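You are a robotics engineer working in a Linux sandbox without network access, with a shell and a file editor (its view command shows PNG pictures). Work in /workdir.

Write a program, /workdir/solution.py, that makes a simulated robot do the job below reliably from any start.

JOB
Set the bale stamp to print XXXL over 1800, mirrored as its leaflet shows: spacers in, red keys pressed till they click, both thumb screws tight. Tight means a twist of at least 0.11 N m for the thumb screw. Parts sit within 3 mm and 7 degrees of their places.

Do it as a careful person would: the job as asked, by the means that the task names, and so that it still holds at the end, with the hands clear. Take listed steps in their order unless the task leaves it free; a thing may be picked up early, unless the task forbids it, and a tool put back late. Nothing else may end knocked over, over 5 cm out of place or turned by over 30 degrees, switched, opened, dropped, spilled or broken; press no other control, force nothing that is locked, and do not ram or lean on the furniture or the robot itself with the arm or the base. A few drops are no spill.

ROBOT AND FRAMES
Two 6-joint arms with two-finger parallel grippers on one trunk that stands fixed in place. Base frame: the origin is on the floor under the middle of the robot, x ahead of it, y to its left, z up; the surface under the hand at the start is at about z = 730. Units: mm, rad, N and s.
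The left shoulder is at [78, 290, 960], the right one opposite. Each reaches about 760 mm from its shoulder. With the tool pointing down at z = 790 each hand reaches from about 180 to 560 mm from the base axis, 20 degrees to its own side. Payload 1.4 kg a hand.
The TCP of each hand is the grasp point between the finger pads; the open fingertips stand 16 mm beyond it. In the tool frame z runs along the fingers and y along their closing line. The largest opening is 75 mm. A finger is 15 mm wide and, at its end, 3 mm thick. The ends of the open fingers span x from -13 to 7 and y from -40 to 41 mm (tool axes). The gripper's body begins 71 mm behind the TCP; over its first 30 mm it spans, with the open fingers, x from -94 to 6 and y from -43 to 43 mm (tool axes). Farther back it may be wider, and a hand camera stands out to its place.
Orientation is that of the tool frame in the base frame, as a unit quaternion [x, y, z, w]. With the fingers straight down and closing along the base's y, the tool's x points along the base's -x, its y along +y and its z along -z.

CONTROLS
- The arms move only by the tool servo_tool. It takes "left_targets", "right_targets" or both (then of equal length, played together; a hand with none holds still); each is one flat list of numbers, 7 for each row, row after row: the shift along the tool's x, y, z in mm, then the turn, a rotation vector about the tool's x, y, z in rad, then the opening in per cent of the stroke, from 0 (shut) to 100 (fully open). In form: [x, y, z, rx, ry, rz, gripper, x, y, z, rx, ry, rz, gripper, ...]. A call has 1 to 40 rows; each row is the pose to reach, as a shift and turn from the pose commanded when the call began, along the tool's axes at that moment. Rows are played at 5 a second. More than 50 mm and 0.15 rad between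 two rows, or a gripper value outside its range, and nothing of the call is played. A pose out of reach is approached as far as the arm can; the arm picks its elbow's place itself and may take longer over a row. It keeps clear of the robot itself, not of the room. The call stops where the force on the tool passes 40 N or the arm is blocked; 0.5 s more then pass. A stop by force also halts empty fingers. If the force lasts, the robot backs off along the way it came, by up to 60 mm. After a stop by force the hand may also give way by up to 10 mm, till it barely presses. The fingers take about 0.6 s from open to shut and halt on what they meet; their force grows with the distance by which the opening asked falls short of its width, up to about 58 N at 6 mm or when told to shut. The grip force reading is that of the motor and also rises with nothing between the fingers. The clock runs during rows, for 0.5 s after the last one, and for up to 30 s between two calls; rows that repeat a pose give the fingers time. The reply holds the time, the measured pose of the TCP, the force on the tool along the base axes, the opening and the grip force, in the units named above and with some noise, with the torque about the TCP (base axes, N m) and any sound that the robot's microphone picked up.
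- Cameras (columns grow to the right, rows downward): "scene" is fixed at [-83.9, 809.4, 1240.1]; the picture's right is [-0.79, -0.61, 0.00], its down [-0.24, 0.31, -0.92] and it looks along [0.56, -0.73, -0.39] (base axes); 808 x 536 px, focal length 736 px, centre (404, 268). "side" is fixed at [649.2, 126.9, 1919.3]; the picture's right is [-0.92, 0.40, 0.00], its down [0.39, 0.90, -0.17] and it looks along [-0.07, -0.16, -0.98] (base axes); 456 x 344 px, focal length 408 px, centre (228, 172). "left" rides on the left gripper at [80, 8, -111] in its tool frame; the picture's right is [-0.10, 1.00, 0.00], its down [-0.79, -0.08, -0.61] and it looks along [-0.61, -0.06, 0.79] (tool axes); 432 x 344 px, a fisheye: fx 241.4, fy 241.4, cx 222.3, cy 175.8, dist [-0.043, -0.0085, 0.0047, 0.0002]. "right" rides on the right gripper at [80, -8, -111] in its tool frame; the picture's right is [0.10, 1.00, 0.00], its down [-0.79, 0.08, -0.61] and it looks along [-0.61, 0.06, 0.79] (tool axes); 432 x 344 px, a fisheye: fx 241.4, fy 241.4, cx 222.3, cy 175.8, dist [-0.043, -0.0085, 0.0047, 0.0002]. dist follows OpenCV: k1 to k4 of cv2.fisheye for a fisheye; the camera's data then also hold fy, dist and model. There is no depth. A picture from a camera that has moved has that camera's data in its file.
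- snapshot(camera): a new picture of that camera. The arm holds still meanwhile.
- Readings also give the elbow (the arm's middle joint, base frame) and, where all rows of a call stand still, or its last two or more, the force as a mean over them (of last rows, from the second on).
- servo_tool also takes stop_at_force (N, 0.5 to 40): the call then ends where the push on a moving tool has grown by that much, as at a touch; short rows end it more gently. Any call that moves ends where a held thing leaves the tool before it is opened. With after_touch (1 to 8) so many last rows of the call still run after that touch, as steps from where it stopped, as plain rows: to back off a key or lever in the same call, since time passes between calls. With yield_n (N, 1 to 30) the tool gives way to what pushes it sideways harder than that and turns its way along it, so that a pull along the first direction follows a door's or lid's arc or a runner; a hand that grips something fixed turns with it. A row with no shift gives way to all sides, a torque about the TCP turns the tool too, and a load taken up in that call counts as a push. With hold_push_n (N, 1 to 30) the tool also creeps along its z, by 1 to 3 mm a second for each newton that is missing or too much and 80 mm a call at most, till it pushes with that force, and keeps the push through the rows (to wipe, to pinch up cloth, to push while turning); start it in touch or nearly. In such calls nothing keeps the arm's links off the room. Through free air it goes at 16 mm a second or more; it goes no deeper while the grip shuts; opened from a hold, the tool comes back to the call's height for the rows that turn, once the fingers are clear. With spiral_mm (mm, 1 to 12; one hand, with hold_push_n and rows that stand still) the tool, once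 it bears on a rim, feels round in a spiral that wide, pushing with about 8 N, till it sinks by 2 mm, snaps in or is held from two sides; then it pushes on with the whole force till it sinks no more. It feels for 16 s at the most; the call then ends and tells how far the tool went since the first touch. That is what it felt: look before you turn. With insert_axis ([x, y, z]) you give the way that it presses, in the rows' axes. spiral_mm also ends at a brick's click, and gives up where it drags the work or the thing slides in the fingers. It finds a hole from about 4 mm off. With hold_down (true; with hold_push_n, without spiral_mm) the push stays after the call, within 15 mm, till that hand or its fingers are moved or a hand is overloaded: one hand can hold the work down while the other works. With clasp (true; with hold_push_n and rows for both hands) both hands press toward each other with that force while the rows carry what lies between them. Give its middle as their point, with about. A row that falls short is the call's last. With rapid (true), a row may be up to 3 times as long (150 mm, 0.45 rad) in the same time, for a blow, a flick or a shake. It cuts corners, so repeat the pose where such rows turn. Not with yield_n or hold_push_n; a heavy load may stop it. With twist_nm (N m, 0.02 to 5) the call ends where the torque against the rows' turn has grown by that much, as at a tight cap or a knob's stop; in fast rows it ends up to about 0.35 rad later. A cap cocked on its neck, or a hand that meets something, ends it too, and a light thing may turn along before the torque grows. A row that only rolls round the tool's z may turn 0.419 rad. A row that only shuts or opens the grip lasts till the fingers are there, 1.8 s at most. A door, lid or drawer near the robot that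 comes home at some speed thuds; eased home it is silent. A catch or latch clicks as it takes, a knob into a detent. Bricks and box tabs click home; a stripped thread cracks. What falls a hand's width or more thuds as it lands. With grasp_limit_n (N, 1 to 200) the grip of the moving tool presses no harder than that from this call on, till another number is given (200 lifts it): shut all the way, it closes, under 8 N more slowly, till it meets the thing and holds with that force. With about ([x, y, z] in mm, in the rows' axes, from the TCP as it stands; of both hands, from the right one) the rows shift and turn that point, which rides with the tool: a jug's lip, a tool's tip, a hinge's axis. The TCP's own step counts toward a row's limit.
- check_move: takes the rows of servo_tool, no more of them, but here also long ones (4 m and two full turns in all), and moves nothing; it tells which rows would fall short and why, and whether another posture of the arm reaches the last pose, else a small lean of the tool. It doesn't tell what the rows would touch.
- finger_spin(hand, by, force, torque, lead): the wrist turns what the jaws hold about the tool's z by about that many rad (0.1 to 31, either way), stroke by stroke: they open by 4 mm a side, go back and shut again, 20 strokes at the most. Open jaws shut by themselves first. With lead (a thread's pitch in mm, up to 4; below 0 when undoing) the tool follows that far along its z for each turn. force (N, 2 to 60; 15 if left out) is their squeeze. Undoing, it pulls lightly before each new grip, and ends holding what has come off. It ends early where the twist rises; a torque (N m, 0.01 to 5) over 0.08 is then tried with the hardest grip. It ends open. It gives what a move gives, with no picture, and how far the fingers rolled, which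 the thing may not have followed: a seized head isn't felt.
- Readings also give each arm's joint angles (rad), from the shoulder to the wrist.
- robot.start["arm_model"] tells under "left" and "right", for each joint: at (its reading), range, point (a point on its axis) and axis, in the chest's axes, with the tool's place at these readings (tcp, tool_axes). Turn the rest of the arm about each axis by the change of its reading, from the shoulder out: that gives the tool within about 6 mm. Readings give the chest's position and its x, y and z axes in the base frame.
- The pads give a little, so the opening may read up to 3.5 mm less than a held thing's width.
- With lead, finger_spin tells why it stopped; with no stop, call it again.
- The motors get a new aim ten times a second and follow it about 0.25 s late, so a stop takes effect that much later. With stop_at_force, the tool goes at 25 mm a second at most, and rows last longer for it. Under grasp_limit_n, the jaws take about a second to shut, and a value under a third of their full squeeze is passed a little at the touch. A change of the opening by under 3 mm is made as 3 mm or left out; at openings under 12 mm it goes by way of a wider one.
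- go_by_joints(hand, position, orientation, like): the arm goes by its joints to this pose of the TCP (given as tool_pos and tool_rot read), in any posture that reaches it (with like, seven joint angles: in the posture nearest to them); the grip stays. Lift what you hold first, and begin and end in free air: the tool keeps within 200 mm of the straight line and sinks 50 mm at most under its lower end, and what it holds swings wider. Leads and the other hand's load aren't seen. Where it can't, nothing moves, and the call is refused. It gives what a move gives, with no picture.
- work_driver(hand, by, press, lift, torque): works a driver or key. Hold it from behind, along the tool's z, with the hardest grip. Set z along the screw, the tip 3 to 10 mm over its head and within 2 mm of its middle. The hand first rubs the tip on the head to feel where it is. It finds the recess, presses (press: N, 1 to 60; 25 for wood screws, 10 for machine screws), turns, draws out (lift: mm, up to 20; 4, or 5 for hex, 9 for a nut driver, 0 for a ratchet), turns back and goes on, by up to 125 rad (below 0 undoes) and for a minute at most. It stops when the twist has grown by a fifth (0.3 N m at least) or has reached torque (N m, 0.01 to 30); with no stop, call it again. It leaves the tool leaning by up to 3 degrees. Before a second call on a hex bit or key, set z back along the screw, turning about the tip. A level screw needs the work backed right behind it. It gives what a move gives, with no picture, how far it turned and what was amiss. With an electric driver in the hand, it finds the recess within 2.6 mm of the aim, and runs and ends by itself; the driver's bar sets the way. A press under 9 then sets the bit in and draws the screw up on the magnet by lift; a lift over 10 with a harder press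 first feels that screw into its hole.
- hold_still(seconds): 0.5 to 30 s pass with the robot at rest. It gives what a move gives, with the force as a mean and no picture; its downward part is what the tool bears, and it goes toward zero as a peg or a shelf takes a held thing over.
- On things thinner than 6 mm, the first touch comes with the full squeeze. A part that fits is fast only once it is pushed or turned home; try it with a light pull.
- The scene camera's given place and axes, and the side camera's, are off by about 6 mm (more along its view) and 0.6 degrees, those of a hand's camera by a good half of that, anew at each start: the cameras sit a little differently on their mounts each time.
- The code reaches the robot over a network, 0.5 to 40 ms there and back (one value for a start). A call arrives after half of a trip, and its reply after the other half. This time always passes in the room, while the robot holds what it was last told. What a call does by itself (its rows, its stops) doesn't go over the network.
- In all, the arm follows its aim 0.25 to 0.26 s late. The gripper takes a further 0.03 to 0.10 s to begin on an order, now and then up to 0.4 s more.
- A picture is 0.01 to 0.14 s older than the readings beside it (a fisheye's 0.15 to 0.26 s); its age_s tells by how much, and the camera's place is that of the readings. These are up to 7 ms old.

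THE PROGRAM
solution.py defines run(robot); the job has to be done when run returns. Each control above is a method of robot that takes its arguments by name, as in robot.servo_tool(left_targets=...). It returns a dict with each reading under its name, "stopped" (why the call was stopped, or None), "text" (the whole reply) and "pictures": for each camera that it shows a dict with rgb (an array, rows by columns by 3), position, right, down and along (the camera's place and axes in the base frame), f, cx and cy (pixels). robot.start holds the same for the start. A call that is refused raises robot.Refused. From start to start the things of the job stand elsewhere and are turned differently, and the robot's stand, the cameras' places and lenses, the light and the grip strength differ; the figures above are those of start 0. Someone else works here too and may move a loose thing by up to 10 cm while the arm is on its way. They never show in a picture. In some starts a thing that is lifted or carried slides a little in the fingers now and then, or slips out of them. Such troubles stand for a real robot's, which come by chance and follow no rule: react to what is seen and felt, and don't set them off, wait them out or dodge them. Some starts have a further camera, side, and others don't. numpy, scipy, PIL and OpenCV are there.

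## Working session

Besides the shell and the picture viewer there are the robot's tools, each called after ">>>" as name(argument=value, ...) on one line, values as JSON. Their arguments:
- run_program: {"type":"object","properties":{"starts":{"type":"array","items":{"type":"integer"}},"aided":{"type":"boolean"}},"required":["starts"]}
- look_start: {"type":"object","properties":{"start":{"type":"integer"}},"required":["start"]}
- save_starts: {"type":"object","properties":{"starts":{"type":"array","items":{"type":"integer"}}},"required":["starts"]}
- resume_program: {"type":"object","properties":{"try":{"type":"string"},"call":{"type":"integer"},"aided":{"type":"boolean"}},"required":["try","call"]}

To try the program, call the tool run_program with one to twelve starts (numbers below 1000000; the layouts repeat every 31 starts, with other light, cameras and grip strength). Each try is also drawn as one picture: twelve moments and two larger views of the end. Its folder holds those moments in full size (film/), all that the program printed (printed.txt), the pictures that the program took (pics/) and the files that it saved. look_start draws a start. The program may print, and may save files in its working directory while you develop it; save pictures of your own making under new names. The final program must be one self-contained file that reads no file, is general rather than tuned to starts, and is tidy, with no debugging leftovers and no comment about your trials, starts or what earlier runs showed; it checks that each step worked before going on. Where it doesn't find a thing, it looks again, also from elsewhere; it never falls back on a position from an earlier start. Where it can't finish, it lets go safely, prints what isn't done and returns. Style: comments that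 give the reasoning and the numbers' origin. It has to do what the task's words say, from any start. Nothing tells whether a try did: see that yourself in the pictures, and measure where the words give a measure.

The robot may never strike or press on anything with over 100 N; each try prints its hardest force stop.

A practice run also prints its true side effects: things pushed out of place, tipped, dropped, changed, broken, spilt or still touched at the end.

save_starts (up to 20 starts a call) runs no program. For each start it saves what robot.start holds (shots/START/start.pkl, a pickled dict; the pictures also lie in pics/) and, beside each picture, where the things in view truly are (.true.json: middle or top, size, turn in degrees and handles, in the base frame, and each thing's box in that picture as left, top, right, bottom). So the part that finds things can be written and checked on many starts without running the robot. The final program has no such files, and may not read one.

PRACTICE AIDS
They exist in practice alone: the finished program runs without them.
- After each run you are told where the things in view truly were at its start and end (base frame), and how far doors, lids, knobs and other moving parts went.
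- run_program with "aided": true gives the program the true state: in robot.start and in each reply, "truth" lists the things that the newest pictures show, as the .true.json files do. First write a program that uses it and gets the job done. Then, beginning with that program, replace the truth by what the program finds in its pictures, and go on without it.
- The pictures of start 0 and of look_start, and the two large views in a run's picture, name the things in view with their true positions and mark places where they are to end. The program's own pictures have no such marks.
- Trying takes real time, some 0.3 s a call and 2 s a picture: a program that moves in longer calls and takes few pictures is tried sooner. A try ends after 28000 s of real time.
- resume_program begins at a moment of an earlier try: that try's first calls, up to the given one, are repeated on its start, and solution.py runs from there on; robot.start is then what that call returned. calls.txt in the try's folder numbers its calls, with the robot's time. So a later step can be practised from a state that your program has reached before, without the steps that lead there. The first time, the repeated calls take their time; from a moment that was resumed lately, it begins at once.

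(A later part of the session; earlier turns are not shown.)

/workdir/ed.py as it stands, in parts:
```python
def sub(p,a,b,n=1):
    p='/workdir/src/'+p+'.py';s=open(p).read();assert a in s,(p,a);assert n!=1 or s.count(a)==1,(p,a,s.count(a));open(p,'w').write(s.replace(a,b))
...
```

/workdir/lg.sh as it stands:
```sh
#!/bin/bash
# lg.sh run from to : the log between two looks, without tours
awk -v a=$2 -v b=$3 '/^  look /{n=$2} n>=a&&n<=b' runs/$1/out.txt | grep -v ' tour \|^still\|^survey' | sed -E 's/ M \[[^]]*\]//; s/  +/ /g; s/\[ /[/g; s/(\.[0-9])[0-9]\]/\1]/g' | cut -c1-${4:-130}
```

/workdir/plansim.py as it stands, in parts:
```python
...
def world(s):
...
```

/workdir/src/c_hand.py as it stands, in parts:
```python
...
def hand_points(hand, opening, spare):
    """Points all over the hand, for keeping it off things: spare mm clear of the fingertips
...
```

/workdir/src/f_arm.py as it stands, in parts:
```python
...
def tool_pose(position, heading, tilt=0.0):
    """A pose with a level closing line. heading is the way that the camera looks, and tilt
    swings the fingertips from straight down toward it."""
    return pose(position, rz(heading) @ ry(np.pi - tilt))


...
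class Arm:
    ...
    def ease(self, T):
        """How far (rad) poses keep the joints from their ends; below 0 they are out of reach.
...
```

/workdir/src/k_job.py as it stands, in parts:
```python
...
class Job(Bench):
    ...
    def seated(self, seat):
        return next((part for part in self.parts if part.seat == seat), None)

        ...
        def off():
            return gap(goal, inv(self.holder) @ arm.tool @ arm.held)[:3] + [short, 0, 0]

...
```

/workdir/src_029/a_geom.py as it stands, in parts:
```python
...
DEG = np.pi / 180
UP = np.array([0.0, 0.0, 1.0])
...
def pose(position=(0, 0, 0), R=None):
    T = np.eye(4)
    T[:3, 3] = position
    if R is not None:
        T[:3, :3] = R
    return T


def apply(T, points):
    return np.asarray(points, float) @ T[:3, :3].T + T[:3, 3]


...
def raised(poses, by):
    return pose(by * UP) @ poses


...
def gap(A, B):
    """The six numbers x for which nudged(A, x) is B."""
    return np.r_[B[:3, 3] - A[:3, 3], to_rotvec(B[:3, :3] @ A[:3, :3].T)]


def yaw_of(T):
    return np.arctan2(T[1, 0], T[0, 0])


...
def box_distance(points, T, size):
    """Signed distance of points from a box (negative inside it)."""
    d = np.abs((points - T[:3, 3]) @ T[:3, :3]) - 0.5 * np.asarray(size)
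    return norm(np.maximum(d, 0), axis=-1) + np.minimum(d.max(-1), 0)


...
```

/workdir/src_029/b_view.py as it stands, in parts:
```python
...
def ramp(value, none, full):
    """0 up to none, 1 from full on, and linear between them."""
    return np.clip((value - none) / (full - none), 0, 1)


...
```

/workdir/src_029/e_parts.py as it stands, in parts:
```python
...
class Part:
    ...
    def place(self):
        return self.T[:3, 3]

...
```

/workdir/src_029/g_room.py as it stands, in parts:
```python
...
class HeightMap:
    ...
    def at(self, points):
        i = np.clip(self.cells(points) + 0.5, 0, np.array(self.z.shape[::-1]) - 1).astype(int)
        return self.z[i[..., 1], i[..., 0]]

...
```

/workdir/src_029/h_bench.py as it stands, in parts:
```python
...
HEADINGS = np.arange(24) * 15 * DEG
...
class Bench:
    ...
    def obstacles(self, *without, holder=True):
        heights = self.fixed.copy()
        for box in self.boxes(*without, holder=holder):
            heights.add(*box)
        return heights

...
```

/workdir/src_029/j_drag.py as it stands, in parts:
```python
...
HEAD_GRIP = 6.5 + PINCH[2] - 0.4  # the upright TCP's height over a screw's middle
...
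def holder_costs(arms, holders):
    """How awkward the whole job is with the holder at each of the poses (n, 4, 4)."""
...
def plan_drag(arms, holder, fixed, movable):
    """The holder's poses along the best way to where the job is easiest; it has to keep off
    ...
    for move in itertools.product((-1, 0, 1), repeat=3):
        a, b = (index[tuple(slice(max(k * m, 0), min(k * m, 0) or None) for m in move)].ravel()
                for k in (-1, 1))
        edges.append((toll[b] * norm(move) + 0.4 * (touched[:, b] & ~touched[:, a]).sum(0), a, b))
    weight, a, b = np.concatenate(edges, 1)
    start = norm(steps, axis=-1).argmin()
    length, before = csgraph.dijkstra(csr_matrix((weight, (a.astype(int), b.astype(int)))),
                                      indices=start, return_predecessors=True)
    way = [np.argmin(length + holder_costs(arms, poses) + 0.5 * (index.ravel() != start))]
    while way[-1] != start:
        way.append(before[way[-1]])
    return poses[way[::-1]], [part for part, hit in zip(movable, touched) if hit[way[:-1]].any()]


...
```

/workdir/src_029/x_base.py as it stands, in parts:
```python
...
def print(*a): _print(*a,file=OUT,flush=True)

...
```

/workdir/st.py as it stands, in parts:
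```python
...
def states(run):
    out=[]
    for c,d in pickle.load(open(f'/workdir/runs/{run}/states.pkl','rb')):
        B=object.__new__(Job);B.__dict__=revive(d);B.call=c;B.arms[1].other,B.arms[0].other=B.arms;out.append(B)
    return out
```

```bash
cd /workdir && grep "^tight" runs/036_start46/out.txt; grep -h "^tighten" runs/02[567]_*/out.txt | awk '{printf "%d ",$4}'; echo; ./mk.sh src/x_dev.py; cat > t58.py <<'E'
from st import *
B=[b for b in states('036_start46') if b.call==409][0]
screw=B.seated(12);H=B.obstacles(screw);A=B.arms[0]
for h in HEADINGS:
    T=tool_pose(screw.place + HEAD_GRIP * UP, h)
    pts=hand_points('left',38,2);w=apply(raised(T,-6),pts);r=w[:,2]-H.at(w);i=r.argmin()
    if A.ease(T)>0: print(round(h/DEG),'%.2f %.2f'%(A.ease(T),A.ease(raised(T,30))),'room %.1f'%r[i],pts[i].round(),w[i].round(),B.fixed.at(w[i]))
print([(p.kind,p.place.round()) for p in B.parts if p.kind in('key','screw')])
E
python t58.py; cat src/g_room.py
```

```text
tighten left 382.49999999999994 59.99999999999999
tight after 6.02
180 59 180 180 180 180 180 180 180 180 90 90 59 180 59 29 180 180 180 180 180 180 180 180 180 180 180 180 180 180 180 180 180 180 180 180 180 180 180 180 180 180 180 180 180 180 180 180 180 180 180 180 180 180 180 180 180 180 180 
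0 0.47 0.39 room 12.8 [ -7. -19.  16.] [-26. -73.  21.] 0.0
15 0.43 0.34 room 12.8 [ -7. -19.  16.] [-21. -70.  21.] 0.0
30 0.39 0.30 room 7.3 [-11. -24.  12.] [-12. -70.  25.] 0.0
45 0.33 0.27 room -3.2 [ 9. 19. 16.] [-53. -47.  21.] 0.0
60 0.31 0.25 room -3.2 [ 9. 19. 16.] [-54. -52.  21.] 0.0
75 0.32 0.26 room -3.2 [-7. 24. 16.] [-54. -41.  21.] 0.0
90 0.37 0.29 room -3.2 [-7. 19. 16.] [-52. -47.  21.] 0.0
105 0.42 0.33 room -3.2 [-7. 19. 16.] [-53. -52.  21.] 0.0
120 0.46 0.37 room -3.2 [-7. 19. 16.] [-53. -57.  21.] 0.0
135 0.50 0.41 room 1.3 [-11.  19.  12.] [-54. -60.  25.] 0.0
150 0.53 0.46 room 7.3 [-15.  19.   6.] [-56. -63.  31.] 0.0
165 0.27 0.27 room 12.8 [ -7. -19.  16.] [-35. -34.  21.] 0.0
315 0.23 0.23 room 12.8 [ -7. -19.  16.] [-42. -72.  21.] 0.0
330 0.50 0.47 room 12.8 [ -7. -19.  16.] [-37. -74.  21.] 0.0
345 0.52 0.43 room 12.8 [ -7. -19.  16.] [-31. -74.  21.] 0.0
[('key', array([ 10., -36.,  19.])), ('screw', array([-33., -54.,  26.])), ('screw', array([256., -24.,  11.])), ('key', array([ -3., -90.,  19.]))]
# ======================================================================================
# What is in the way: a map of heights over the board's plane. Hands come and go
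# vertically, so a pose that is clear has a clear approach too.
# ======================================================================================

CELL, MAP_HALF = 2.0, np.array([700.0, 600.0])
# Each arm's half of the slab that they stand on, in the base frame: as measured in scene
# pictures, plus 8 mm.
SLAB = {hand: (pose([0, -220 * s, 823]), (360, 440, 80)) for hand, s in SIDE.items()}


class HeightMap:
    def __init__(self, z=None):
        self.z = np.full((2 * MAP_HALF[::-1] / CELL).astype(int), TABLE_Z, np.float32) if z is None else z

    def copy(self):
        return HeightMap(self.z.copy())

    @staticmethod
    def cells(points):
        return (np.asarray(points)[..., :2] + MAP_HALF) / CELL

    def add(self, T, size):
        """Raises the map under a box to the box's top."""
        corners = apply(T, CORNERS * size)
        hull = cv2.convexHull(np.round(self.cells(corners) * 16).astype(np.int32))
        under = cv2.fillConvexPoly(np.zeros(self.z.shape, np.uint8), hull, 1, shift=4) > 0
        self.z[under] = np.maximum(self.z[under], corners[:, 2].max())
        return self

    def at(self, points):
        i = np.clip(self.cells(points) + 0.5, 0, np.array(self.z.shape[::-1]) - 1).astype(int)
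        return self.z[i[..., 1], i[..., 0]]

    def headroom(self, poses, points):
        """For each of the poses (..., 4, 4), how far its lowest point stays above the map."""
        if len(poses) > 1000:  # in halves, to save memory
            return np.concatenate([self.headroom(half, points) for half in np.array_split(poses, 2)])
        placed = points @ np.swapaxes(poses[..., :3, :3], -1, -2) + poses[..., None, :3, 3]
        return (placed[..., 2] - self.at(placed)).min(-1)


def clutter(views, boxes):
    """The heights of the board and of the things around it, apart from the boxes.

    A point is taken as solid if most views show neither board, table nor wood there, and
    if the same holds for all points under it."""
    step = 4
    ground = level_points(*(np.arange(-half, half, step) + (step - CELL) / 2 for half in MAP_HALF))
    beyond = box_distance(ground, *BOARD_BOX)
    near = (beyond < 130) & (ground[..., 1] > -BOARD_HALF[1])
    points = ground[near] + np.arange(step, 64, step)[:, None, None] * UP
    points[..., 2] += TABLE_Z * ~on_board(points)
    solid = count = np.zeros(points.shape[:2])
    for view in views:
        known = np.any([view.outline(apply(T, CORNERS * size)) for T, size in boxes], 0)
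        free = view.free & ~grown(known, 3)
        odd = np.clip(1 - view.materials["bare"] - view.materials["wood"], 0, 1)
        pixels, weight = view.project(points), ramp(norm(points - view.C[:3, 3], axis=-1), 600, 330)
        solid, count = solid + weight * sample(odd * free, pixels), count + weight * sample(free, pixels)
    height = np.zeros(near.shape, np.float32)
    height[near] = step * np.cumprod(solid > 0.5 * count + 0.3, 0).sum(0)
    # Pale tops are carved away, so a thing counts as 10 mm higher than its highest part nearby.
    height = grown(grown(height > 0, -1), 1) * (cv2.dilate(height, np.ones((9, 9))) + 10)
    # Farther out than the views reach, leaflets and tubs stand on the table.
    height = np.maximum(height, np.clip(beyond - 100, 0, 130) * ramp(ground[..., 1], -200, 200))
    height += TABLE_Z * ~on_board(ground, -1)
    return HeightMap(np.kron(height, np.ones((round(step / CELL),) * 2)).astype(np.float32))
```

```bash
cd /workdir && grep -H "^tighten" runs/02[567]_*/out.txt | awk '$4<170{print $1,$2,int($4)}'; cat > t59.py <<'E'
from plansim import *
for s in range(31):
    arms,parts,fixed=world(s);H=pose([0,60,0]);fx=parts[-4:];loose=parts[:-4]
    way,block=plan_drag(arms,H,fx,loose);E=way[-1]
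    d=min(box_distance(apply(E,[x,0,12]),*p.box) for x in BOSS_X for p in fx)
    print(s,gap(H,E)[:2].round().astype(int),round(yaw_of(E)/DEG),len(block),'d%d'%d,'c%.1f'%holder_costs(arms,E[None])[0],end=' | ',flush=True)
E
python t59.py; echo; python - <<'E'
from ed import *
sub('j_drag','''    way = [np.argmin(length + holder_costs(arms, poses) + 0.5 * (index.ravel() != start))]
''','''    # The open fingers sweep 27 mm around each screw, and a drag may end 10 mm off.
    cramped = sum(0.8 * ramp(box_distance(poses[:, :3] @ [x, 0, 12, 1], *part.box), 37, 22)
                  for x in BOSS_X for part in fixed)
    way = [np.argmin(length + holder_costs(arms, poses) + cramped + 0.5 * (index.ravel() != start))]
''')
E
./mk.sh src/x_dev.py; python t59.py
```

```text
runs/025_start31/out.txt:tighten right 59
runs/025_start47/out.txt:tighten right 90
runs/025_start52/out.txt:tighten left 90
runs/025_start52/out.txt:tighten right 59
runs/025_start54/out.txt:tighten right 59
runs/025_start54/out.txt:tighten right 29
0 [  60 -100] 10 2 d27 c0.8 | 1 [ 60 -80] 25 2 d33 c1.6 | 2 [ 80 -90] -15 2 d58 c0.9 | 3 [ 50 -50] -25 0 d88 c0.8 | 4 [ 20 -20] 10 0 d63 c0.8 | 5 [100 -50] -25 0 d66 c0.8 | 6 [ 90 -80] 25 1 d63 c1.4 | 7 [  80 -130] 10 1 d53 c1.2 | 8 [  70 -140] 10 5 d50 c1.6 | 9 [ 100 -120] 10 2 d68 c2.1 | 10 [ 60 -30] -15 1 d90 c1.1 | 11 [ 130 -140] -15 4 d98 c0.9 | 12 [ 30 -30] -10 0 d82 c0.8 | 13 [ 40 -40] -5 0 d65 c1.0 | 14 [  0 -20] 0 0 d80 c1.1 | 15 [  60 -150] -10 5 d30 c0.9 | 16 [ 60 -90] 25 2 d34 c1.0 | 17 [ 30 -30] -10 0 d82 c0.8 | 18 [ 60 -30] -15 0 d90 c1.1 | 19 [  70 -100] -20 3 d50 c0.7 | 20 [-20 -30] 10 1 d62 c1.2 | 21 [  60 -140] -10 1 d27 c0.7 | 22 [ 50 -60] 20 2 d24 c2.1 | 23 [  70 -110] -15 2 d41 c0.8 | 24 [ 50 -50] -25 0 d88 c0.8 | 25 [ 30 -10] -10 0 d102 c1.0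 | 26 [  70 -110] -15 1 d41 c0.8 | 27 [ 50 -40] 25 1 d33 c1.3 | 28 [-20 -20] 0 0 d85 c0.7 | 29 [  0 -40] -10 1 d75 c1.0 | 30 [110 -80] -15 1 d65 c1.1 | 
0 [  70 -100] 10 2 d37 c0.9 | 1 [ 70 -80] 25 2 d43 c1.6 | 2 [ 80 -90] -15 2 d58 c0.9 | 3 [ 50 -50] -25 0 d88 c0.8 | 4 [ 20 -20] 10 0 d63 c0.8 | 5 [100 -50] -25 0 d66 c0.8 | 6 [ 90 -80] 25 1 d63 c1.4 | 7 [  80 -130] 10 1 d53 c1.2 | 8 [  70 -140] 10 5 d50 c1.6 | 9 [ 100 -120] 10 2 d68 c2.1 | 10 [ 60 -30] -15 1 d90 c1.1 | 11 [ 130 -140] -15 4 d98 c0.9 | 12 [ 30 -30] -10 0 d82 c0.8 | 13 [ 40 -40] -5 0 d65 c1.0 | 14 [  0 -20] 0 0 d80 c1.1 | 15 [ 110 -150] 10 4 d89 c1.1 | 16 [ 60 -90] 25 2 d34 c1.0 | 17 [ 30 -30] -10 0 d82 c0.8 | 18 [ 60 -30] -15 0 d90 c1.1 | 19 [  70 -100] -20 3 d50 c0.7 | 20 [-20 -30] 10 1 d62 c1.2 | 21 [  70 -130] 5 1 d39 c0.8 | 22 [ 90 -50] 15 1 d60 c2.4 | 23 [  70 -110] -15 2 d41 c0.8 | 24 [ 50 -50] -25 0 d88 c0.8 | 25 [ 30 -10] -10 0 d102 c1.0 | 26 [  70 -110] -15 1 d41 c0.8 | 27 [ 50 -40] 20 1 d36 c1.4 | 28 [-20 -20] 0 0 d85 c0.7 | 29 [  0 -40] -10 1 d75 c1.0 | 30 [110 -80] -15 1 d65 c1.1 | 
```

```bash
cd /workdir && ./mk.sh src/x_dev.py && df -h . | tail -1 && cat tb.sh
```

```text
/dev/vda        252G   10G   72G  13% /
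#!/bin/bash
# tb.sh run [lines]: what came before each trouble
grep -n -B${2:-5} TROUBLE runs/$1/out.txt | sed -E 's/ M \[[^]]*\]//; s/  +/ /g; s/\[ /[/g; s/; the commanded pose.*one//' | cut -c1-150
```

>>> run_program(starts=[77,48,62,63,84,89,114,85,71,78,79,90], aided=true)

```text
start 77: the program ran to its end; ended at 1744 s after 677 calls; force stops 0; side effects: none; picture: runs/037_start77/film.png
truly, at the start (base frame, mm): letter x type middle [538.0, 340.0, 752.0], turned -171.0 degrees; letter x type middle [461.0, -4.0, 752.0], turned -172.0 degrees; letter x type middle [351.0, 111.0, 742.0], turned 84.0 degrees; letter l type middle [491.0, 350.0, 752.0], turned 29.0 degrees; spacer block middle [425.0, -131.0, 750.0], turned 73.0 degrees; figure one type middle [432.0, 383.0, 737.0], turned 90.0 degrees; figure eight type middle [439.0, 287.0, 752.0], turned -7.0 degrees; figure nought type middle [432.0, 329.0, 752.0], turned -127.0 degrees; figure nought type middle [500.0, 68.0, 752.0], turned 103.0 degrees; spacer block middle [672.0, -192.0, 750.0], turned 16.0 degrees; locking key middle [717.0, 14.0, 737.0], turned -104.0 degrees; locking key middle [465.0, -82.0, 751.0], turned 103.0 degrees; thumb screw middle [511.0, -206.0, 751.0], turned 47.0 degrees; thumb screw middle [423.0, 65.0, 751.0], turned 127.0 degrees; figure seven type middle [420.0, 176.0, 752.0], turned -85.0 degrees; letter m type middle [485.0, 114.0, 752.0], turned -95.0 degrees
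truly, at the end (base frame, mm): letter x type middle [484.0, -57.0, 760.0], turned 101.0 degrees; letter x type middle [491.0, -97.0, 760.0], turned 101.0 degrees; letter x type middle [487.0, -77.0, 760.0], turned 101.0 degrees; letter l type middle [480.0, -39.0, 760.0], turned -79.0 degrees; spacer block middle [477.0, -22.0, 758.0], turned -79.0 degrees; figure one type middle [437.0, -110.0, 760.0], turned -79.0 degrees; figure eight type middle [433.0, -93.0, 760.0], turned -79.0 degrees; figure nought type middle [425.0, -52.0, 760.0], turned 101.0 degrees; figure nought type middle [430.0, -73.0, 760.0], turned 101.0 degrees; spacer block middle [422.0, -33.0, 758.0], turned 101.0 degrees; locking key middle [418.0, -16.0, 759.0], turned 100.0 degrees; locking key middle [473.0, -6.0, 759.0], turned 101.0 degrees; thumb screw middle [471.0, -142.0, 760.0], turned 116.0 degrees; thumb screw middle [439.0, 27.0, 760.0], turned 127.0 degrees; spare label bundle middle [435.0, -328.0, 742.0], turned -84.0 degrees; small square tray middle [470.0, -440.0, 741.0], turned -90.0 degrees
142 The stamp is set, its keys have clicked and its screws are tight.
1724 168

start 48: the program ran to its end; ended at 2936 s after 882 calls; force stops 0; side effects: none; picture: runs/037_start48/film.png
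truly, at the start (base frame, mm): letter x type middle [531.0, 151.0, 752.0], turned -115.0 degrees; letter x type middle [390.0, 397.0, 752.0], turned -35.0 degrees; letter x type middle [369.0, 346.0, 752.0], turned 8.0 degrees; letter l type middle [318.0, 451.0, 741.0], turned 179.0 degrees; spacer block middle [192.0, 66.0, 741.0], turned -104.0 degrees; figure one type middle [235.0, 327.0, 752.0], turned 79.0 degrees; figure eight type middle [190.0, 277.0, 740.0], turned -31.0 degrees; figure nought type middle [473.0, 226.0, 752.0], turned 101.0 degrees; figure nought type middle [494.0, 374.0, 752.0], turned -42.0 degrees; spacer block middle [236.0, -142.0, 750.0], turned 42.0 degrees; locking key middle [192.0, -78.0, 741.0], turned -112.0 degrees; locking key middle [206.0, 10.0, 741.0], turned 70.0 degrees; thumb screw middle [301.0, 50.0, 751.0], turned -60.0 degrees; thumb screw middle [561.0, -26.0, 741.0], turned -178.0 degrees; blue work board middle [385.0, 100.0, 742.0], turned -90.0 degrees; figure seven type middle [270.0, 226.0, 752.0], turned -85.0 degrees
truly, at the end (base frame, mm): letter x type middle [442.0, 66.0, 760.0], turned 89.0 degrees; letter x type middle [441.0, 46.0, 760.0], turned -91.0 degrees; letter x type middle [441.0, 26.0, 760.0], turned -91.0 degrees; letter l type middle [443.0, 85.0, 760.0], turned -91.0 degrees; spacer block middle [152.0, 178.0, 57.0], turned -98.0 degrees; figure one type middle [385.0, 25.0, 760.0], turned -91.0 degrees; figure eight type middle [385.0, 42.0, 760.0], turned -91.0 degrees; figure nought type middle [386.0, 84.0, 760.0], turned 88.0 degrees; figure nought type middle [386.0, 63.0, 760.0], turned -91.0 degrees; spacer block middle [387.0, 105.0, 756.0], turned -96.0 degrees;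 locking key middle [192.0, -78.0, 741.0], turned -112.0 degrees; locking key middle [443.0, 119.0, 759.0], turned 88.0 degrees; thumb screw middle [301.0, 50.0, 751.0], turned -60.0 degrees; thumb screw middle [561.0, -26.0, 741.0], turned -178.0 degrees; small square tray middle [320.0, -390.0, 741.0], turned -90.0 degrees; thread reel middle [365.0, -280.0, 757.0], turned 90.0 degrees
67 Looking again, as a part slipped out of the fingers.
93 Looking again, as no loose spacer was found.
119 Looking again, as no loose spacer was found.
145 Looking again, as no loose spacer was found.
171 Looking again, as no loose spacer was found.
197 Looking again, as no loose spacer was found.
236 Looking again, as the key cannot be gripped where it lies.
249 Looking again, as the key cannot be gripped where it lies.
262 Looking again, as the key cannot be gripped where it lies.
288 Looking again, as the key cannot be gripped where it lies.
301 Looking again, as the key cannot be gripped where it lies.
314 Looking again, as the key cannot be gripped where it lies.
327 Looking again, as the key cannot be gripped where it lies.
340 Looking again, as the key cannot be gripped where it lies.
353 Looking again, as the key cannot be gripped where it lies.
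353 Not done: key, screw, screw.
2790 638

start 62: the program ran to its end; ended at 1666 s after 640 calls; force stops 0; side effects: none; picture: runs/037_start62/film.png
truly, at the start (base frame, mm): letter x type middle [393.0, 57.0, 752.0], turned 30.0 degrees; letter x type middle [329.0, 327.0, 752.0], turned -40.0 degrees; letter x type middle [527.0, 214.0, 752.0], turned 6.0 degrees; letter l type middle [323.0, 236.0, 752.0], turned 121.0 degrees; spacer block middle [506.0, -226.0, 750.0], turned 126.0 degrees; figure one type middle [583.0, 314.0, 752.0], turned -96.0 degrees; figure eight type middle [466.0, -79.0, 752.0], turned 87.0 degrees; figure nought type middle [460.0, 216.0, 752.0], turned -13.0 degrees; figure nought type middle [426.0, 388.0, 741.0], turned -176.0 degrees; spacer block middle [679.0, -261.0, 741.0], turned -114.0 degrees; locking key middle [378.0, -94.0, 751.0], turned 99.0 degrees; locking key middle [582.0, -227.0, 751.0], turned 5.0 degrees; thumb screw middle [311.0, -5.0, 741.0], turned -100.0 degrees; thumb screw middle [343.0, -166.0, 751.0], turned -167.0 degrees; spare label bundle middle [385.0, -328.0, 742.0], turned -84.0 degrees; thread reel middle [465.0, -330.0, 757.0], turned 90.0 degrees
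truly, at the end (base frame, mm): letter x type middle [452.0, -71.0, 760.0], turned -105.0 degrees; letter x type middle [462.0, -32.0, 760.0], turned -105.0 degrees; letter x type middle [457.0, -52.0, 760.0], turned -105.0 degrees; letter l type middle [467.0, -14.0, 760.0], turned -105.0 degrees; spacer block middle [471.0, 3.0, 758.0], turned -105.0 degrees; figure one type middle [397.0, -59.0, 760.0], turned -104.0 degrees; figure eight type middle [402.0, -42.0, 760.0], turned 76.0 degrees; figure nought type middle [407.0, -22.0, 760.0], turned -105.0 degrees; figure nought type middle [412.0, -1.0, 760.0], turned 75.0 degrees; spacer block middle [417.0, 17.0, 758.0], turned -104.0 degrees; locking key middle [475.0, 19.0, 759.0], turned 76.0 degrees; locking key middle [421.0, 33.0, 759.0], turned 75.0 degrees; thumb screw middle [415.0, -104.0, 760.0], turned 12.0 degrees; thumb screw middle [457.0, 63.0, 760.0], turned 37.0 degrees; spare label bundle middle [385.0, -328.0, 742.0], turned -84.0 degrees; small square tray middle [420.0, -440.0, 741.0], turned -90.0 degrees
81 Looking again, as the screw could not be gripped as it was seen.
130 The stamp is set, its keys have clicked and its screws are tight.
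1654 141

start 63: the program ran to its end; ended at 1436 s after 575 calls; force stops 0; side effects: none; picture: runs/037_start63/film.png
truly, at the start (base frame, mm): letter x type middle [453.0, 126.0, 752.0], turned 180.0 degrees; letter x type middle [415.0, 132.0, 752.0], turned -46.0 degrees; letter x type middle [323.0, 7.0, 752.0], turned 71.0 degrees; letter l type middle [633.0, -145.0, 752.0], turned -67.0 degrees; spacer block middle [438.0, 170.0, 750.0], turned -179.0 degrees; figure one type middle [580.0, 94.0, 752.0], turned -33.0 degrees; figure eight type middle [299.0, -144.0, 740.0], turned -81.0 degrees; figure nought type middle [591.0, 169.0, 752.0], turned -164.0 degrees; figure nought type middle [342.0, 230.0, 752.0], turned 64.0 degrees; spacer block middle [467.0, -124.0, 750.0], turned 158.0 degrees; locking key middle [465.0, -221.0, 751.0], turned -94.0 degrees; locking key middle [443.0, -310.0, 751.0], turned 60.0 degrees; thumb screw middle [659.0, -232.0, 741.0], turned -128.0 degrees; thumb screw middle [436.0, -354.0, 751.0], turned 120.0 degrees; figure seven type middle [370.0, 76.0, 752.0], turned -85.0 degrees; letter m type middle [435.0, 14.0, 752.0], turned -95.0 degrees
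truly, at the end (base frame, mm): letter x type middle [504.0, -101.0, 760.0], turned 111.0 degrees; letter x type middle [511.0, -119.0, 760.0], turned -69.0 degrees; letter x type middle [519.0, -138.0, 760.0], turned 111.0 degrees; letter l type middle [498.0, -83.0, 760.0], turned -69.0 degrees; spacer block middle [440.0, -87.0, 758.0], turned 111.0 degrees; figure one type middle [467.0, -160.0, 760.0], turned -69.0 degrees; figure eight type middle [461.0, -144.0, 760.0], turned -69.0 degrees; figure nought type middle [453.0, -124.0, 760.0], turned 111.0 degrees; figure nought type middle [446.0, -104.0, 760.0], turned -69.0 degrees; spacer block middle [492.0, -67.0, 758.0], turned 111.0 degrees; locking key middle [486.0, -51.0, 759.0], turned -69.0 degrees; locking key middle [433.0, -71.0, 759.0], turned 110.0 degrees; thumb screw middle [507.0, -186.0, 760.0], turned -113.0 degrees; thumb screw middle [446.0, -25.0, 760.0], turned 138.0 degrees; spare label bundle middle [385.0, -428.0, 742.0], turned -84.0 degrees; thread reel middle [465.0, -430.0, 757.0], turned 90.0 degrees
108 The stamp is set, its keys have clicked and its screws are tight.
1430 108

start 84: the program ran to its end; ended at 1599 s after 619 calls; force stops 0; side effects: none; picture: runs/037_start84/film.png
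truly, at the start (base frame, mm): letter x type middle [462.0, -185.0, 752.0], turned -125.0 degrees; letter x type middle [408.0, 18.0, 752.0], turned 20.0 degrees; letter x type middle [373.0, 162.0, 752.0], turned -54.0 degrees; letter l type middle [617.0, 61.0, 752.0], turned 79.0 degrees; spacer block middle [628.0, -234.0, 750.0], turned -26.0 degrees; figure one type middle [508.0, 213.0, 752.0], turned -94.0 degrees; figure eight type middle [341.0, -136.0, 752.0], turned 56.0 degrees; figure nought type middle [412.0, 83.0, 752.0], turned 36.0 degrees; figure nought type middle [406.0, 245.0, 741.0], turned -168.0 degrees; spacer block middle [321.0, -214.0, 750.0], turned 123.0 degrees; locking key middle [647.0, -160.0, 751.0], turned -112.0 degrees; locking key middle [425.0, -76.0, 751.0], turned -132.0 degrees; thumb screw middle [639.0, -114.0, 751.0], turned 63.0 degrees; thumb screw middle [389.0, -147.0, 751.0], turned 179.0 degrees; blue work board middle [485.0, -100.0, 742.0], turned -90.0 degrees; letter m type middle [435.0, -36.0, 752.0], turned -95.0 degrees
truly, at the end (base frame, mm): letter x type middle [550.0, -194.0, 760.0], turned -82.0 degrees; letter x type middle [553.0, -214.0, 760.0], turned 98.0 degrees; letter x type middle [548.0, -174.0, 760.0], turned 98.0 degrees; letter l type middle [545.0, -155.0, 760.0], turned -82.0 degrees; spacer block middle [488.0, -146.0, 758.0], turned -81.0 degrees; figure one type middle [498.0, -224.0, 760.0], turned -82.0 degrees; figure eight type middle [496.0, -207.0, 760.0], turned 98.0 degrees; figure nought type middle [493.0, -187.0, 760.0], turned 98.0 degrees; figure nought type middle [490.0, -165.0, 760.0], turned 98.0 degrees; spacer block middle [543.0, -139.0, 758.0], turned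 98.0 degrees; locking key middle [485.0, -130.0, 759.0], turned -83.0 degrees; locking key middle [541.0, -122.0, 759.0], turned -81.0 degrees; thumb screw middle [531.0, -259.0, 760.0], turned 0.0 degrees; thumb screw middle [508.0, -88.0, 760.0], turned -153.0 degrees; spare label bundle middle [385.0, -478.0, 742.0], turned -84.0 degrees; thread reel middle [465.0, -480.0, 757.0], turned 90.0 degrees
25 Looking again, as the X could not be gripped as it was seen.
121 The stamp is set, its keys have clicked and its screws are tight.
1592 141

start 89: the program ran to its end; ended at 1610 s after 631 calls; force stops 0; side effects: none; picture: runs/037_start89/film.png
truly, at the start (base frame, mm): letter x type middle [533.0, 167.0, 752.0], turned -173.0 degrees; letter x type middle [453.0, 86.0, 752.0], turned -134.0 degrees; letter x type middle [390.0, -160.0, 752.0], turned 137.0 degrees; letter l type middle [401.0, -60.0, 752.0], turned 2.0 degrees; spacer block middle [327.0, -32.0, 750.0], turned -23.0 degrees; figure one type middle [446.0, 192.0, 752.0], turned 154.0 degrees; figure eight type middle [287.0, -129.0, 752.0], turned -145.0 degrees; figure nought type middle [406.0, 81.0, 752.0], turned 114.0 degrees; figure nought type middle [534.0, 204.0, 752.0], turned -173.0 degrees; spacer block middle [242.0, -237.0, 741.0], turned -134.0 degrees; locking key middle [556.0, 75.0, 751.0], turned 75.0 degrees; locking key middle [599.0, -155.0, 751.0], turned -168.0 degrees; thumb screw middle [354.0, -102.0, 751.0], turned -70.0 degrees; thumb screw middle [561.0, -325.0, 751.0], turned -71.0 degrees; blue work board middle [435.0, -50.0, 742.0], turned -90.0 degrees; stamp type holder middle [495.0, -89.0, 749.0], turned -90.0 degrees
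truly, at the end (base frame, mm): letter x type middle [508.0, -41.0, 760.0], turned 96.0 degrees; letter x type middle [510.0, -61.0, 760.0], turned 96.0 degrees; letter x type middle [512.0, -81.0, 760.0], turned -84.0 degrees; letter l type middle [505.0, -22.0, 760.0], turned -83.0 degrees; spacer block middle [504.0, -5.0, 758.0], turned -84.0 degrees; figure one type middle [457.0, -90.0, 760.0], turned -84.0 degrees; figure eight type middle [455.0, -73.0, 760.0], turned -84.0 degrees; figure nought type middle [453.0, -52.0, 760.0], turned 96.0 degrees; figure nought type middle [450.0, -31.0, 760.0], turned 96.0 degrees; spacer block middle [448.0, -12.0, 758.0], turned 97.0 degrees; locking key middle [446.0, 5.0, 759.0], turned -83.0 degrees; locking key middle [502.0, 11.0, 759.0], turned -84.0 degrees; thumb screw middle [470.0, 46.0, 760.0], turned -8.0 degrees; thumb screw middle [489.0, -125.0, 760.0], turned 24.0 degrees; thread reel middle [415.0, -430.0, 757.0], turned 90.0 degrees; spare label bundle middle [335.0, -428.0, 742.0], turned -84.0 degrees
19 Looking again, as the L could not be gripped as it was seen.
125 The stamp is set, its keys have clicked and its screws are tight.
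1567 143

start 114: the program ran to its end; ended at 1785 s after 694 calls; force stops 0; side effects: none; picture: runs/037_start114/film.png
truly, at the start (base frame, mm): letter x type middle [328.0, 230.0, 752.0], turned -94.0 degrees; letter x type middle [563.0, 340.0, 741.0], turned -178.0 degrees; letter x type middle [613.0, 188.0, 752.0], turned -168.0 degrees; letter l type middle [401.0, 202.0, 752.0], turned 140.0 degrees; spacer block middle [669.0, -37.0, 738.0], turned -119.0 degrees; figure one type middle [433.0, 131.0, 752.0], turned -139.0 degrees; figure eight type middle [441.0, 341.0, 740.0], turned -171.0 degrees; figure nought type middle [497.0, 356.0, 741.0], turned 138.0 degrees; figure nought type middle [290.0, -12.0, 742.0], turned -133.0 degrees; spacer block middle [459.0, -286.0, 750.0], turned -75.0 degrees; locking key middle [628.0, -280.0, 751.0], turned -22.0 degrees; locking key middle [678.0, -157.0, 737.0], turned -138.0 degrees; thumb screw middle [438.0, -142.0, 751.0], turned 111.0 degrees; thumb screw middle [624.0, -95.0, 751.0], turned 106.0 degrees; figure seven type middle [370.0, 126.0, 752.0], turned -85.0 degrees; letter m type middle [435.0, 64.0, 752.0], turned -95.0 degrees
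truly, at the end (base frame, mm): letter x type middle [515.0, -69.0, 760.0], turned -74.0 degrees; letter x type middle [510.0, -50.0, 760.0], turned -74.0 degrees; letter x type middle [521.0, -89.0, 760.0], turned 106.0 degrees; letter l type middle [504.0, -32.0, 760.0], turned -74.0 degrees; spacer block middle [447.0, -32.0, 758.0], turned 105.0 degrees; figure one type middle [468.0, -107.0, 760.0], turned -74.0 degrees; figure eight type middle [463.0, -90.0, 760.0], turned -74.0 degrees; figure nought type middle [457.0, -70.0, 760.0], turned 106.0 degrees; figure nought type middle [451.0, -50.0, 760.0], turned 106.0 degrees; spacer block middle [500.0, -15.0, 758.0], turned -74.0 degrees; locking key middle [495.0, 0.0, 759.0], turned 106.0 degrees; locking key middle [442.0, -15.0, 759.0], turned -74.0 degrees; thumb screw middle [458.0, 29.0, 760.0], turned -46.0 degrees; thumb screw middle [505.0, -136.0, 760.0], turned 132.0 degrees; spare label bundle middle [385.0, -378.0, 742.0], turned -84.0 degrees; thread reel middle [465.0, -380.0, 757.0], turned 90.0 degrees
140 The stamp is set, its keys have clicked and its screws are tight.
1701 137

start 85: the program ran to its end; ended at 1622 s after 626 calls; force stops 0; side effects: none; picture: runs/037_start85/film.png
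truly, at the start (base frame, mm): letter x type middle [523.0, 409.0, 742.0], turned 98.0 degrees; letter x type middle [482.0, 239.0, 752.0], turned -27.0 degrees; letter x type middle [586.0, 267.0, 752.0], turned -106.0 degrees; letter l type middle [482.0, -181.0, 752.0], turned -59.0 degrees; spacer block middle [401.0, -160.0, 750.0], turned 90.0 degrees; figure one type middle [296.0, 139.0, 741.0], turned 73.0 degrees; figure eight type middle [529.0, 318.0, 752.0], turned 134.0 degrees; figure nought type middle [424.0, -3.0, 752.0], turned -140.0 degrees; figure nought type middle [627.0, 112.0, 752.0], turned -113.0 degrees; spacer block middle [512.0, 175.0, 750.0], turned -80.0 degrees; locking key middle [328.0, -151.0, 751.0], turned 101.0 degrees; locking key middle [433.0, -210.0, 751.0], turned -73.0 degrees; thumb screw middle [560.0, -160.0, 751.0], turned 31.0 degrees; thumb screw middle [465.0, -266.0, 751.0], turned -83.0 degrees; spare label bundle middle [385.0, -328.0, 742.0], turned -84.0 degrees; small square tray middle [420.0, -440.0, 741.0], turned -90.0 degrees
truly, at the end (base frame, mm): letter x type middle [480.0, -33.0, 760.0], turned 69.0 degrees; letter x type middle [466.0, -70.0, 760.0], turned -111.0 degrees; letter x type middle [473.0, -51.0, 760.0], turned 69.0 degrees; letter l type middle [487.0, -15.0, 760.0], turned -111.0 degrees; spacer block middle [440.0, 20.0, 758.0], turned 69.0 degrees; figure one type middle [413.0, -53.0, 760.0], turned -111.0 degrees; figure eight type middle [419.0, -37.0, 760.0], turned 69.0 degrees; figure nought type middle [426.0, -17.0, 760.0], turned 69.0 degrees; figure nought type middle [434.0, 3.0, 760.0], turned 69.0 degrees; spacer block middle [493.0, 2.0, 758.0], turned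 69.0 degrees; locking key middle [499.0, 17.0, 759.0], turned 69.0 degrees; locking key middle [446.0, 37.0, 759.0], turned -111.0 degrees; thumb screw middle [486.0, 62.0, 760.0], turned 27.0 degrees; thumb screw middle [425.0, -98.0, 760.0], turned -103.0 degrees; spare label bundle middle [385.0, -328.0, 742.0], turned -84.0 degrees; thread reel middle [465.0, -330.0, 757.0], turned 90.0 degrees
123 The stamp is set, its keys have clicked and its screws are tight.
1580 127

start 71: the program ran to its end; ended at 1550 s after 619 calls; force stops 0; side effects: none; picture: runs/037_start71/film.png
truly, at the start (base frame, mm): letter x type middle [355.0, -121.0, 742.0], turned -75.0 degrees; letter x type middle [385.0, -12.0, 752.0], turned 173.0 degrees; letter x type middle [473.0, 241.0, 752.0], turned -97.0 degrees; letter l type middle [615.0, 165.0, 752.0], turned 79.0 degrees; spacer block middle [603.0, 107.0, 750.0], turned 65.0 degrees; figure one type middle [481.0, 81.0, 752.0], turned 97.0 degrees; figure eight type middle [387.0, 192.0, 752.0], turned 50.0 degrees; figure nought type middle [498.0, -35.0, 752.0], turned -92.0 degrees; figure nought type middle [381.0, -71.0, 752.0], turned -141.0 degrees; spacer block middle [732.0, -138.0, 738.0], turned 180.0 degrees; locking key middle [501.0, -211.0, 751.0], turned 165.0 degrees; locking key middle [374.0, -274.0, 751.0], turned -171.0 degrees; thumb screw middle [376.0, -218.0, 751.0], turned -173.0 degrees; thumb screw middle [453.0, -324.0, 751.0], turned -66.0 degrees; figure seven type middle [420.0, 76.0, 752.0], turned -85.0 degrees; letter m type middle [485.0, 14.0, 752.0], turned -95.0 degrees
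truly, at the end (base frame, mm): letter x type middle [521.0, -134.0, 760.0], turned -83.0 degrees; letter x type middle [524.0, -154.0, 760.0], turned -83.0 degrees; letter x type middle [519.0, -114.0, 760.0], turned -83.0 degrees; letter l type middle [516.0, -95.0, 760.0], turned -83.0 degrees; spacer block middle [514.0, -78.0, 758.0], turned 97.0 degrees; figure one type middle [468.0, -162.0, 760.0], turned -82.0 degrees; figure eight type middle [466.0, -144.0, 760.0], turned -83.0 degrees; figure nought type middle [461.0, -102.0, 760.0], turned -82.0 degrees; figure nought type middle [464.0, -124.0, 760.0], turned -83.0 degrees; spacer block middle [459.0, -84.0, 758.0], turned 97.0 degrees; locking key middle [512.0, -61.0, 759.0], turned 97.0 degrees; locking key middle [457.0, -68.0, 759.0], turned -83.0 degrees; thumb screw middle [480.0, -27.0, 760.0], turned -166.0 degrees; thumb screw middle [501.0, -198.0, 760.0], turned -55.0 degrees; spare label bundle middle [435.0, -428.0, 742.0], turned -84.0 degrees; thread reel middle [515.0, -430.0, 757.0], turned 90.0 degrees
56 Looking again, as a part slipped out of the fingers.
123 The stamp is set, its keys have clicked and its screws are tight.
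1537 132

start 78: the program ran to its end; ended at 1732 s after 689 calls; force stops 0; side effects: none; picture: runs/037_start78/film.png
truly, at the start (base frame, mm): letter x type middle [347.0, 206.0, 752.0], turned -9.0 degrees; letter x type middle [456.0, 287.0, 752.0], turned -86.0 degrees; letter x type middle [338.0, -71.0, 752.0], turned 7.0 degrees; letter l type middle [327.0, 147.0, 752.0], turned 119.0 degrees; spacer block middle [538.0, -297.0, 750.0], turned -135.0 degrees; figure one type middle [395.0, 19.0, 752.0], turned -139.0 degrees; figure eight type middle [327.0, -169.0, 752.0], turned -53.0 degrees; figure nought type middle [444.0, -60.0, 752.0], turned 61.0 degrees; figure nought type middle [559.0, 204.0, 752.0], turned -44.0 degrees; spacer block middle [406.0, -136.0, 750.0], turned -108.0 degrees; locking key middle [620.0, -130.0, 751.0], turned -16.0 degrees; locking key middle [671.0, -69.0, 737.0], turned 166.0 degrees; thumb screw middle [443.0, -296.0, 751.0], turned 119.0 degrees; thumb screw middle [666.0, -217.0, 742.0], turned -87.0 degrees; figure seven type middle [370.0, 126.0, 752.0], turned -85.0 degrees; letter m type middle [435.0, 64.0, 752.0], turned -95.0 degrees
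truly, at the end (base frame, mm): letter x type middle [507.0, -54.0, 760.0], turned -70.0 degrees; letter x type middle [514.0, -73.0, 760.0], turned -70.0 degrees; letter x type middle [521.0, -92.0, 760.0], turned 110.0 degrees; letter l type middle [501.0, -36.0, 760.0], turned -70.0 degrees; spacer block middle [443.0, -40.0, 758.0], turned -70.0 degrees; figure one type middle [469.0, -114.0, 760.0], turned -70.0 degrees; figure eight type middle [464.0, -98.0, 760.0], turned -70.0 degrees; figure nought type middle [457.0, -78.0, 760.0], turned -70.0 degrees; figure nought type middle [449.0, -58.0, 760.0], turned -70.0 degrees; spacer block middle [495.0, -20.0, 758.0], turned -69.0 degrees; locking key middle [489.0, -5.0, 759.0], turned 110.0 degrees; locking key middle [436.0, -24.0, 759.0], turned -70.0 degrees; thumb screw middle [509.0, -140.0, 760.0], turned -84.0 degrees; thumb screw middle [450.0, 21.0, 760.0], turned -25.0 degrees; spare label bundle middle [385.0, -378.0, 742.0], turned -84.0 degrees; thread reel middle [465.0, -380.0, 757.0], turned 90.0 degrees
77 Looking again, as a screw did not stay in its hole.
138 The stamp is set, its keys have clicked and its screws are tight.
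1738 143

start 79: the program ran to its end; ended at 2166 s after 675 calls; force stops 0; side effects: none; picture: runs/037_start79/film.png
truly, at the start (base frame, mm): letter x type middle [531.0, 151.0, 752.0], turned -115.0 degrees; letter x type middle [390.0, 397.0, 752.0], turned -35.0 degrees; letter x type middle [369.0, 346.0, 752.0], turned 8.0 degrees; letter l type middle [318.0, 451.0, 741.0], turned 179.0 degrees; spacer block middle [192.0, 66.0, 741.0], turned -104.0 degrees; figure one type middle [235.0, 327.0, 752.0], turned 79.0 degrees; figure eight type middle [190.0, 277.0, 740.0], turned -31.0 degrees; figure nought type middle [473.0, 226.0, 752.0], turned 101.0 degrees; figure nought type middle [494.0, 374.0, 752.0], turned -42.0 degrees; spacer block middle [236.0, -142.0, 750.0], turned 42.0 degrees; locking key middle [192.0, -78.0, 741.0], turned -112.0 degrees; locking key middle [206.0, 10.0, 741.0], turned 70.0 degrees; thumb screw middle [301.0, 50.0, 751.0], turned -60.0 degrees; thumb screw middle [561.0, -26.0, 741.0], turned -178.0 degrees; figure seven type middle [270.0, 226.0, 752.0], turned -85.0 degrees; blue work board middle [385.0, 100.0, 742.0], turned -90.0 degrees
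truly, at the end (base frame, mm): letter x type middle [442.0, 67.0, 760.0], turned 89.0 degrees; letter x type middle [443.0, 47.0, 760.0], turned -91.0 degrees; letter x type middle [442.0, 27.0, 760.0], turned -90.0 degrees; letter l type middle [443.0, 86.0, 760.0], turned -90.0 degrees; spacer block middle [387.0, 103.0, 758.0], turned -91.0 degrees; figure one type middle [386.0, 25.0, 760.0], turned -90.0 degrees; figure eight type middle [386.0, 42.0, 760.0], turned -90.0 degrees; figure nought type middle [387.0, 85.0, 760.0], turned 90.0 degrees; figure nought type middle [386.0, 63.0, 760.0], turned -90.0 degrees; spacer block middle [443.0, 103.0, 758.0], turned 90.0 degrees; locking key middle [192.0, -78.0, 741.0], turned -112.0 degrees; locking key middle [443.0, 120.0, 759.0], turned 90.0 degrees; thumb screw middle [301.0, 50.0, 751.0], turned -60.0 degrees; thumb screw middle [561.0, -26.0, 741.0], turned -178.0 degrees; small square tray middle [320.0, -390.0, 741.0], turned -90.0 degrees; thread reel middle [365.0, -280.0, 757.0], turned 90.0 degrees
77 Looking again, as the key cannot be gripped where it lies.
90 Looking again, as the key cannot be gripped where it lies.
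103 Looking again, as the key cannot be gripped where it lies.
116 Looking again, as the key cannot be gripped where it lies.
129 Looking again, as the key cannot be gripped where it lies.
142 Looking again, as the key cannot be gripped where it lies.
155 Looking again, as the key cannot be gripped where it lies.
168 Looking again, as the key cannot be gripped where it lies.
181 Looking again, as the key cannot be gripped where it lies.
194 Looking again, as the key cannot be gripped where it lies.
207 Looking again, as the key cannot be gripped where it lies.
220 Looking again, as the key cannot be gripped where it lies.
233 Looking again, as the key cannot be gripped where it lies.
246 Looking again, as the key cannot be gripped where it lies.
259 Looking again, as the key cannot be gripped where it lies.
259 Not done: key, screw, screw.
1921 425

start 90: the program ran to its end; ended at 1706 s after 650 calls; force stops 0; side effects: none; picture: runs/037_start90/film.png
truly, at the start (base frame, mm): letter x type middle [446.0, 126.0, 752.0], turned 143.0 degrees; letter x type middle [196.0, 110.0, 741.0], turned -76.0 degrees; letter x type middle [362.0, 130.0, 752.0], turned 9.0 degrees; letter l type middle [230.0, 190.0, 752.0], turned -96.0 degrees; spacer block middle [245.0, -244.0, 750.0], turned -120.0 degrees; figure one type middle [325.0, -140.0, 752.0], turned -84.0 degrees; figure eight type middle [261.0, 247.0, 752.0], turned -133.0 degrees; figure nought type middle [296.0, 25.0, 752.0], turned 95.0 degrees; figure nought type middle [322.0, 249.0, 752.0], turned 165.0 degrees; spacer block middle [229.0, -138.0, 750.0], turned -114.0 degrees; locking key middle [365.0, -153.0, 751.0], turned -63.0 degrees; locking key middle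 [323.0, 67.0, 751.0], turned 118.0 degrees; thumb screw middle [593.0, -203.0, 741.0], turned 94.0 degrees; thumb screw middle [243.0, -49.0, 751.0], turned 29.0 degrees; blue work board middle [385.0, -50.0, 742.0], turned -90.0 degrees; letter m type middle [335.0, 14.0, 752.0], turned -95.0 degrees
truly, at the end (base frame, mm): letter x type middle [460.0, -52.0, 760.0], turned 87.0 degrees; letter x type middle [461.0, -32.0, 760.0], turned 87.0 degrees; letter x type middle [459.0, -72.0, 760.0], turned -92.0 degrees; letter l type middle [462.0, -13.0, 760.0], turned -92.0 degrees; spacer block middle [462.0, 4.0, 758.0], turned -92.0 degrees; figure one type middle [403.0, -73.0, 760.0], turned -93.0 degrees; figure eight type middle [404.0, -55.0, 760.0], turned 87.0 degrees; figure nought type middle [405.0, -35.0, 760.0], turned 87.0 degrees; figure nought type middle [406.0, -13.0, 760.0], turned 87.0 degrees; spacer block middle [407.0, 5.0, 758.0], turned -93.0 degrees; locking key middle [463.0, 20.0, 759.0], turned -93.0 degrees; locking key middle [407.0, 23.0, 759.0], turned 87.0 degrees; thumb screw middle [429.0, -112.0, 760.0], turned -18.0 degrees; thumb screw middle [437.0, 59.0, 760.0], turned 18.0 degrees; thread reel middle [365.0, -430.0, 757.0], turned 90.0 degrees; spare label bundle middle [285.0, -428.0, 742.0], turned -84.0 degrees
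97 Looking again, as the screw did not come to rest as it was put down.
142 The stamp is set, its keys have clicked and its screws are tight.
1644 172
```

```bash
cd /workdir; grep -h "transfer key \[1[67][0-9]" runs/0*_start17/out.txt runs/0*_start48/out.txt | cut -c1-200; ./lg.sh 037_start48 60 68 170 | grep -v "^ land\|^ look"; grep -h "^survey" runs/037_start48/out.txt | cut -c1-260 | sed -n '1,9p'
```

```text
refit [0.38 -0.28 0. 0. 0. 0.0] 0.67
 shut l 621.0 at [239.41 -146.2 31.9] F [0.5, 0.6, 2.5] w 21.0
in hand [-0.25 0.58 0.5]
 in [-6.65 -0.09 2.3] l 630.2 at [-18.08 58.31 42.4 ] F [-0.6, 0.2, 0.7] w 21.0
 slid [2.88 -0.12 2.5] 3 5.0 l 631.9 at [-8.58 58. 42.6] F [-0.9, 0.8, 0.6] w 21.0
 down [0.61 -0.28 -1. ] l 633.0 at [-10.86 57.84 39.0] F [0.3, 0.2, 1.4] w 21.0
stands spacer 0.46 0.51
step at call 227
transfer spacer [33.72 -193.4 1. ] [-0.28 -0.96 -0. ] left 2.76 False tilt -25 [-35. -125. 11.] [-1. -0. -0.]
refit [0.28 0.18 0. 0. 0. 0.0] 0.53
 shut l 654.0 at [34.7 -188.77 17.8] F [-0.1, -0.2, 2.0] w 14.9
in hand [-1.25 0.31 0.6]
 down l 663.5 at [-29.94 -124.86 28.2] F [-0.1, 0.0, 0.5] w 14.9
put [0.19 0.45 0. 0. 0. 0.0] 0.62
step at call 238
transfer spacer [-35.49 -124.5 11. ] [-1. -0.01 0. ] left 1.50 False tilt 50 [-105. -75. 11.2] [0.05 -0.05 1. ]
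refit [1.84 -0.02 0. 0. 0. 0. ] 0.70
 shut l 682.7 at [-42.71 -125.88 20.2 ] F [0.3, 0.6, 0.7] w 15.1
EVENT 686.4 stopped in row 16 (left hand): the held thing left the tool; the commanded pose is now the measured one None
TROUBLE a part slipped out of the fingers 
step at call 243
survey 0(-126,88)0.70 M(-65,-50)0.74 7(-127,-115)0.73 0(-275,110)0.72 X(-51,147)0.72 X(-247,-16)0.72 1(-228,-150)0.72 X(-298,5)0.73 screw(49,-84)0.77 spacer(241,-149)0.65 screw(126,177)0.76 stand(245,101)0.77 stand(245,20)0.77 wide^(-176,-195)0.66 spacer^(34,-
survey M(-65,-50)0.74 7(-127,-115)0.73 screw(49,-84)0.77 screw(126,177)0.76 stand(245,101)0.77 stand(245,20)0.77 key(90,-179)0.67 key^(177,-194)0.70 seated [0, 1, 2, 3, 4, 5, 6, 7, 8]
survey M(-65,-50)0.74 7(-127,-115)0.73 screw(49,-84)0.77 screw(126,177)0.76 stand(245,101)0.77 stand(245,20)0.77 key(90,-179)0.67 key^(177,-194)0.70 seated [0, 1, 2, 3, 4, 5, 6, 7, 8]
survey M(-65,-50)0.74 7(-127,-115)0.73 screw(49,-84)0.77 screw(126,177)0.76 stand(245,101)0.77 stand(245,20)0.77 key(90,-179)0.67 key^(177,-195)0.69 seated [0, 1, 2, 3, 4, 5, 6, 7, 8]
survey M(-65,-50)0.74 7(-127,-115)0.73 screw(49,-84)0.77 screw(126,177)0.76 stand(245,101)0.77 stand(245,20)0.77 key(90,-179)0.67 key^(178,-194)0.70 seated [0, 1, 2, 3, 4, 5, 6, 7, 8]
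survey M(-65,-50)0.74 7(-127,-115)0.73 screw(49,-84)0.77 screw(126,177)0.76 stand(245,101)0.77 stand(245,20)0.77 key(90,-179)0.67 key^(177,-194)0.68 seated [0, 1, 2, 3, 4, 5, 6, 7, 8]
survey M(-65,-50)0.74 7(-127,-115)0.73 screw(49,-84)0.77 screw(126,177)0.76 stand(245,101)0.77 stand(245,20)0.77 key(90,-179)0.67 spacer^(-17,57)0.51 key^(177,-194)0.70 seated [0, 1, 2, 3, 4, 5, 6, 7, 8]
survey M(-65,-50)0.74 7(-127,-115)0.73 screw(49,-84)0.77 screw(126,177)0.76 stand(245,101)0.77 stand(245,20)0.77 key^(179,-195)0.59 seated [0, 1, 2, 3, 4, 5, 6, 7, 8, 9, 10]
survey M(-65,-50)0.74 7(-127,-115)0.73 screw(49,-84)0.77 screw(126,177)0.76 stand(245,101)0.77 stand(245,20)0.77 key^(178,-193)0.72 seated [0, 1, 2, 3, 4, 5, 6, 7, 8, 9, 10]
```

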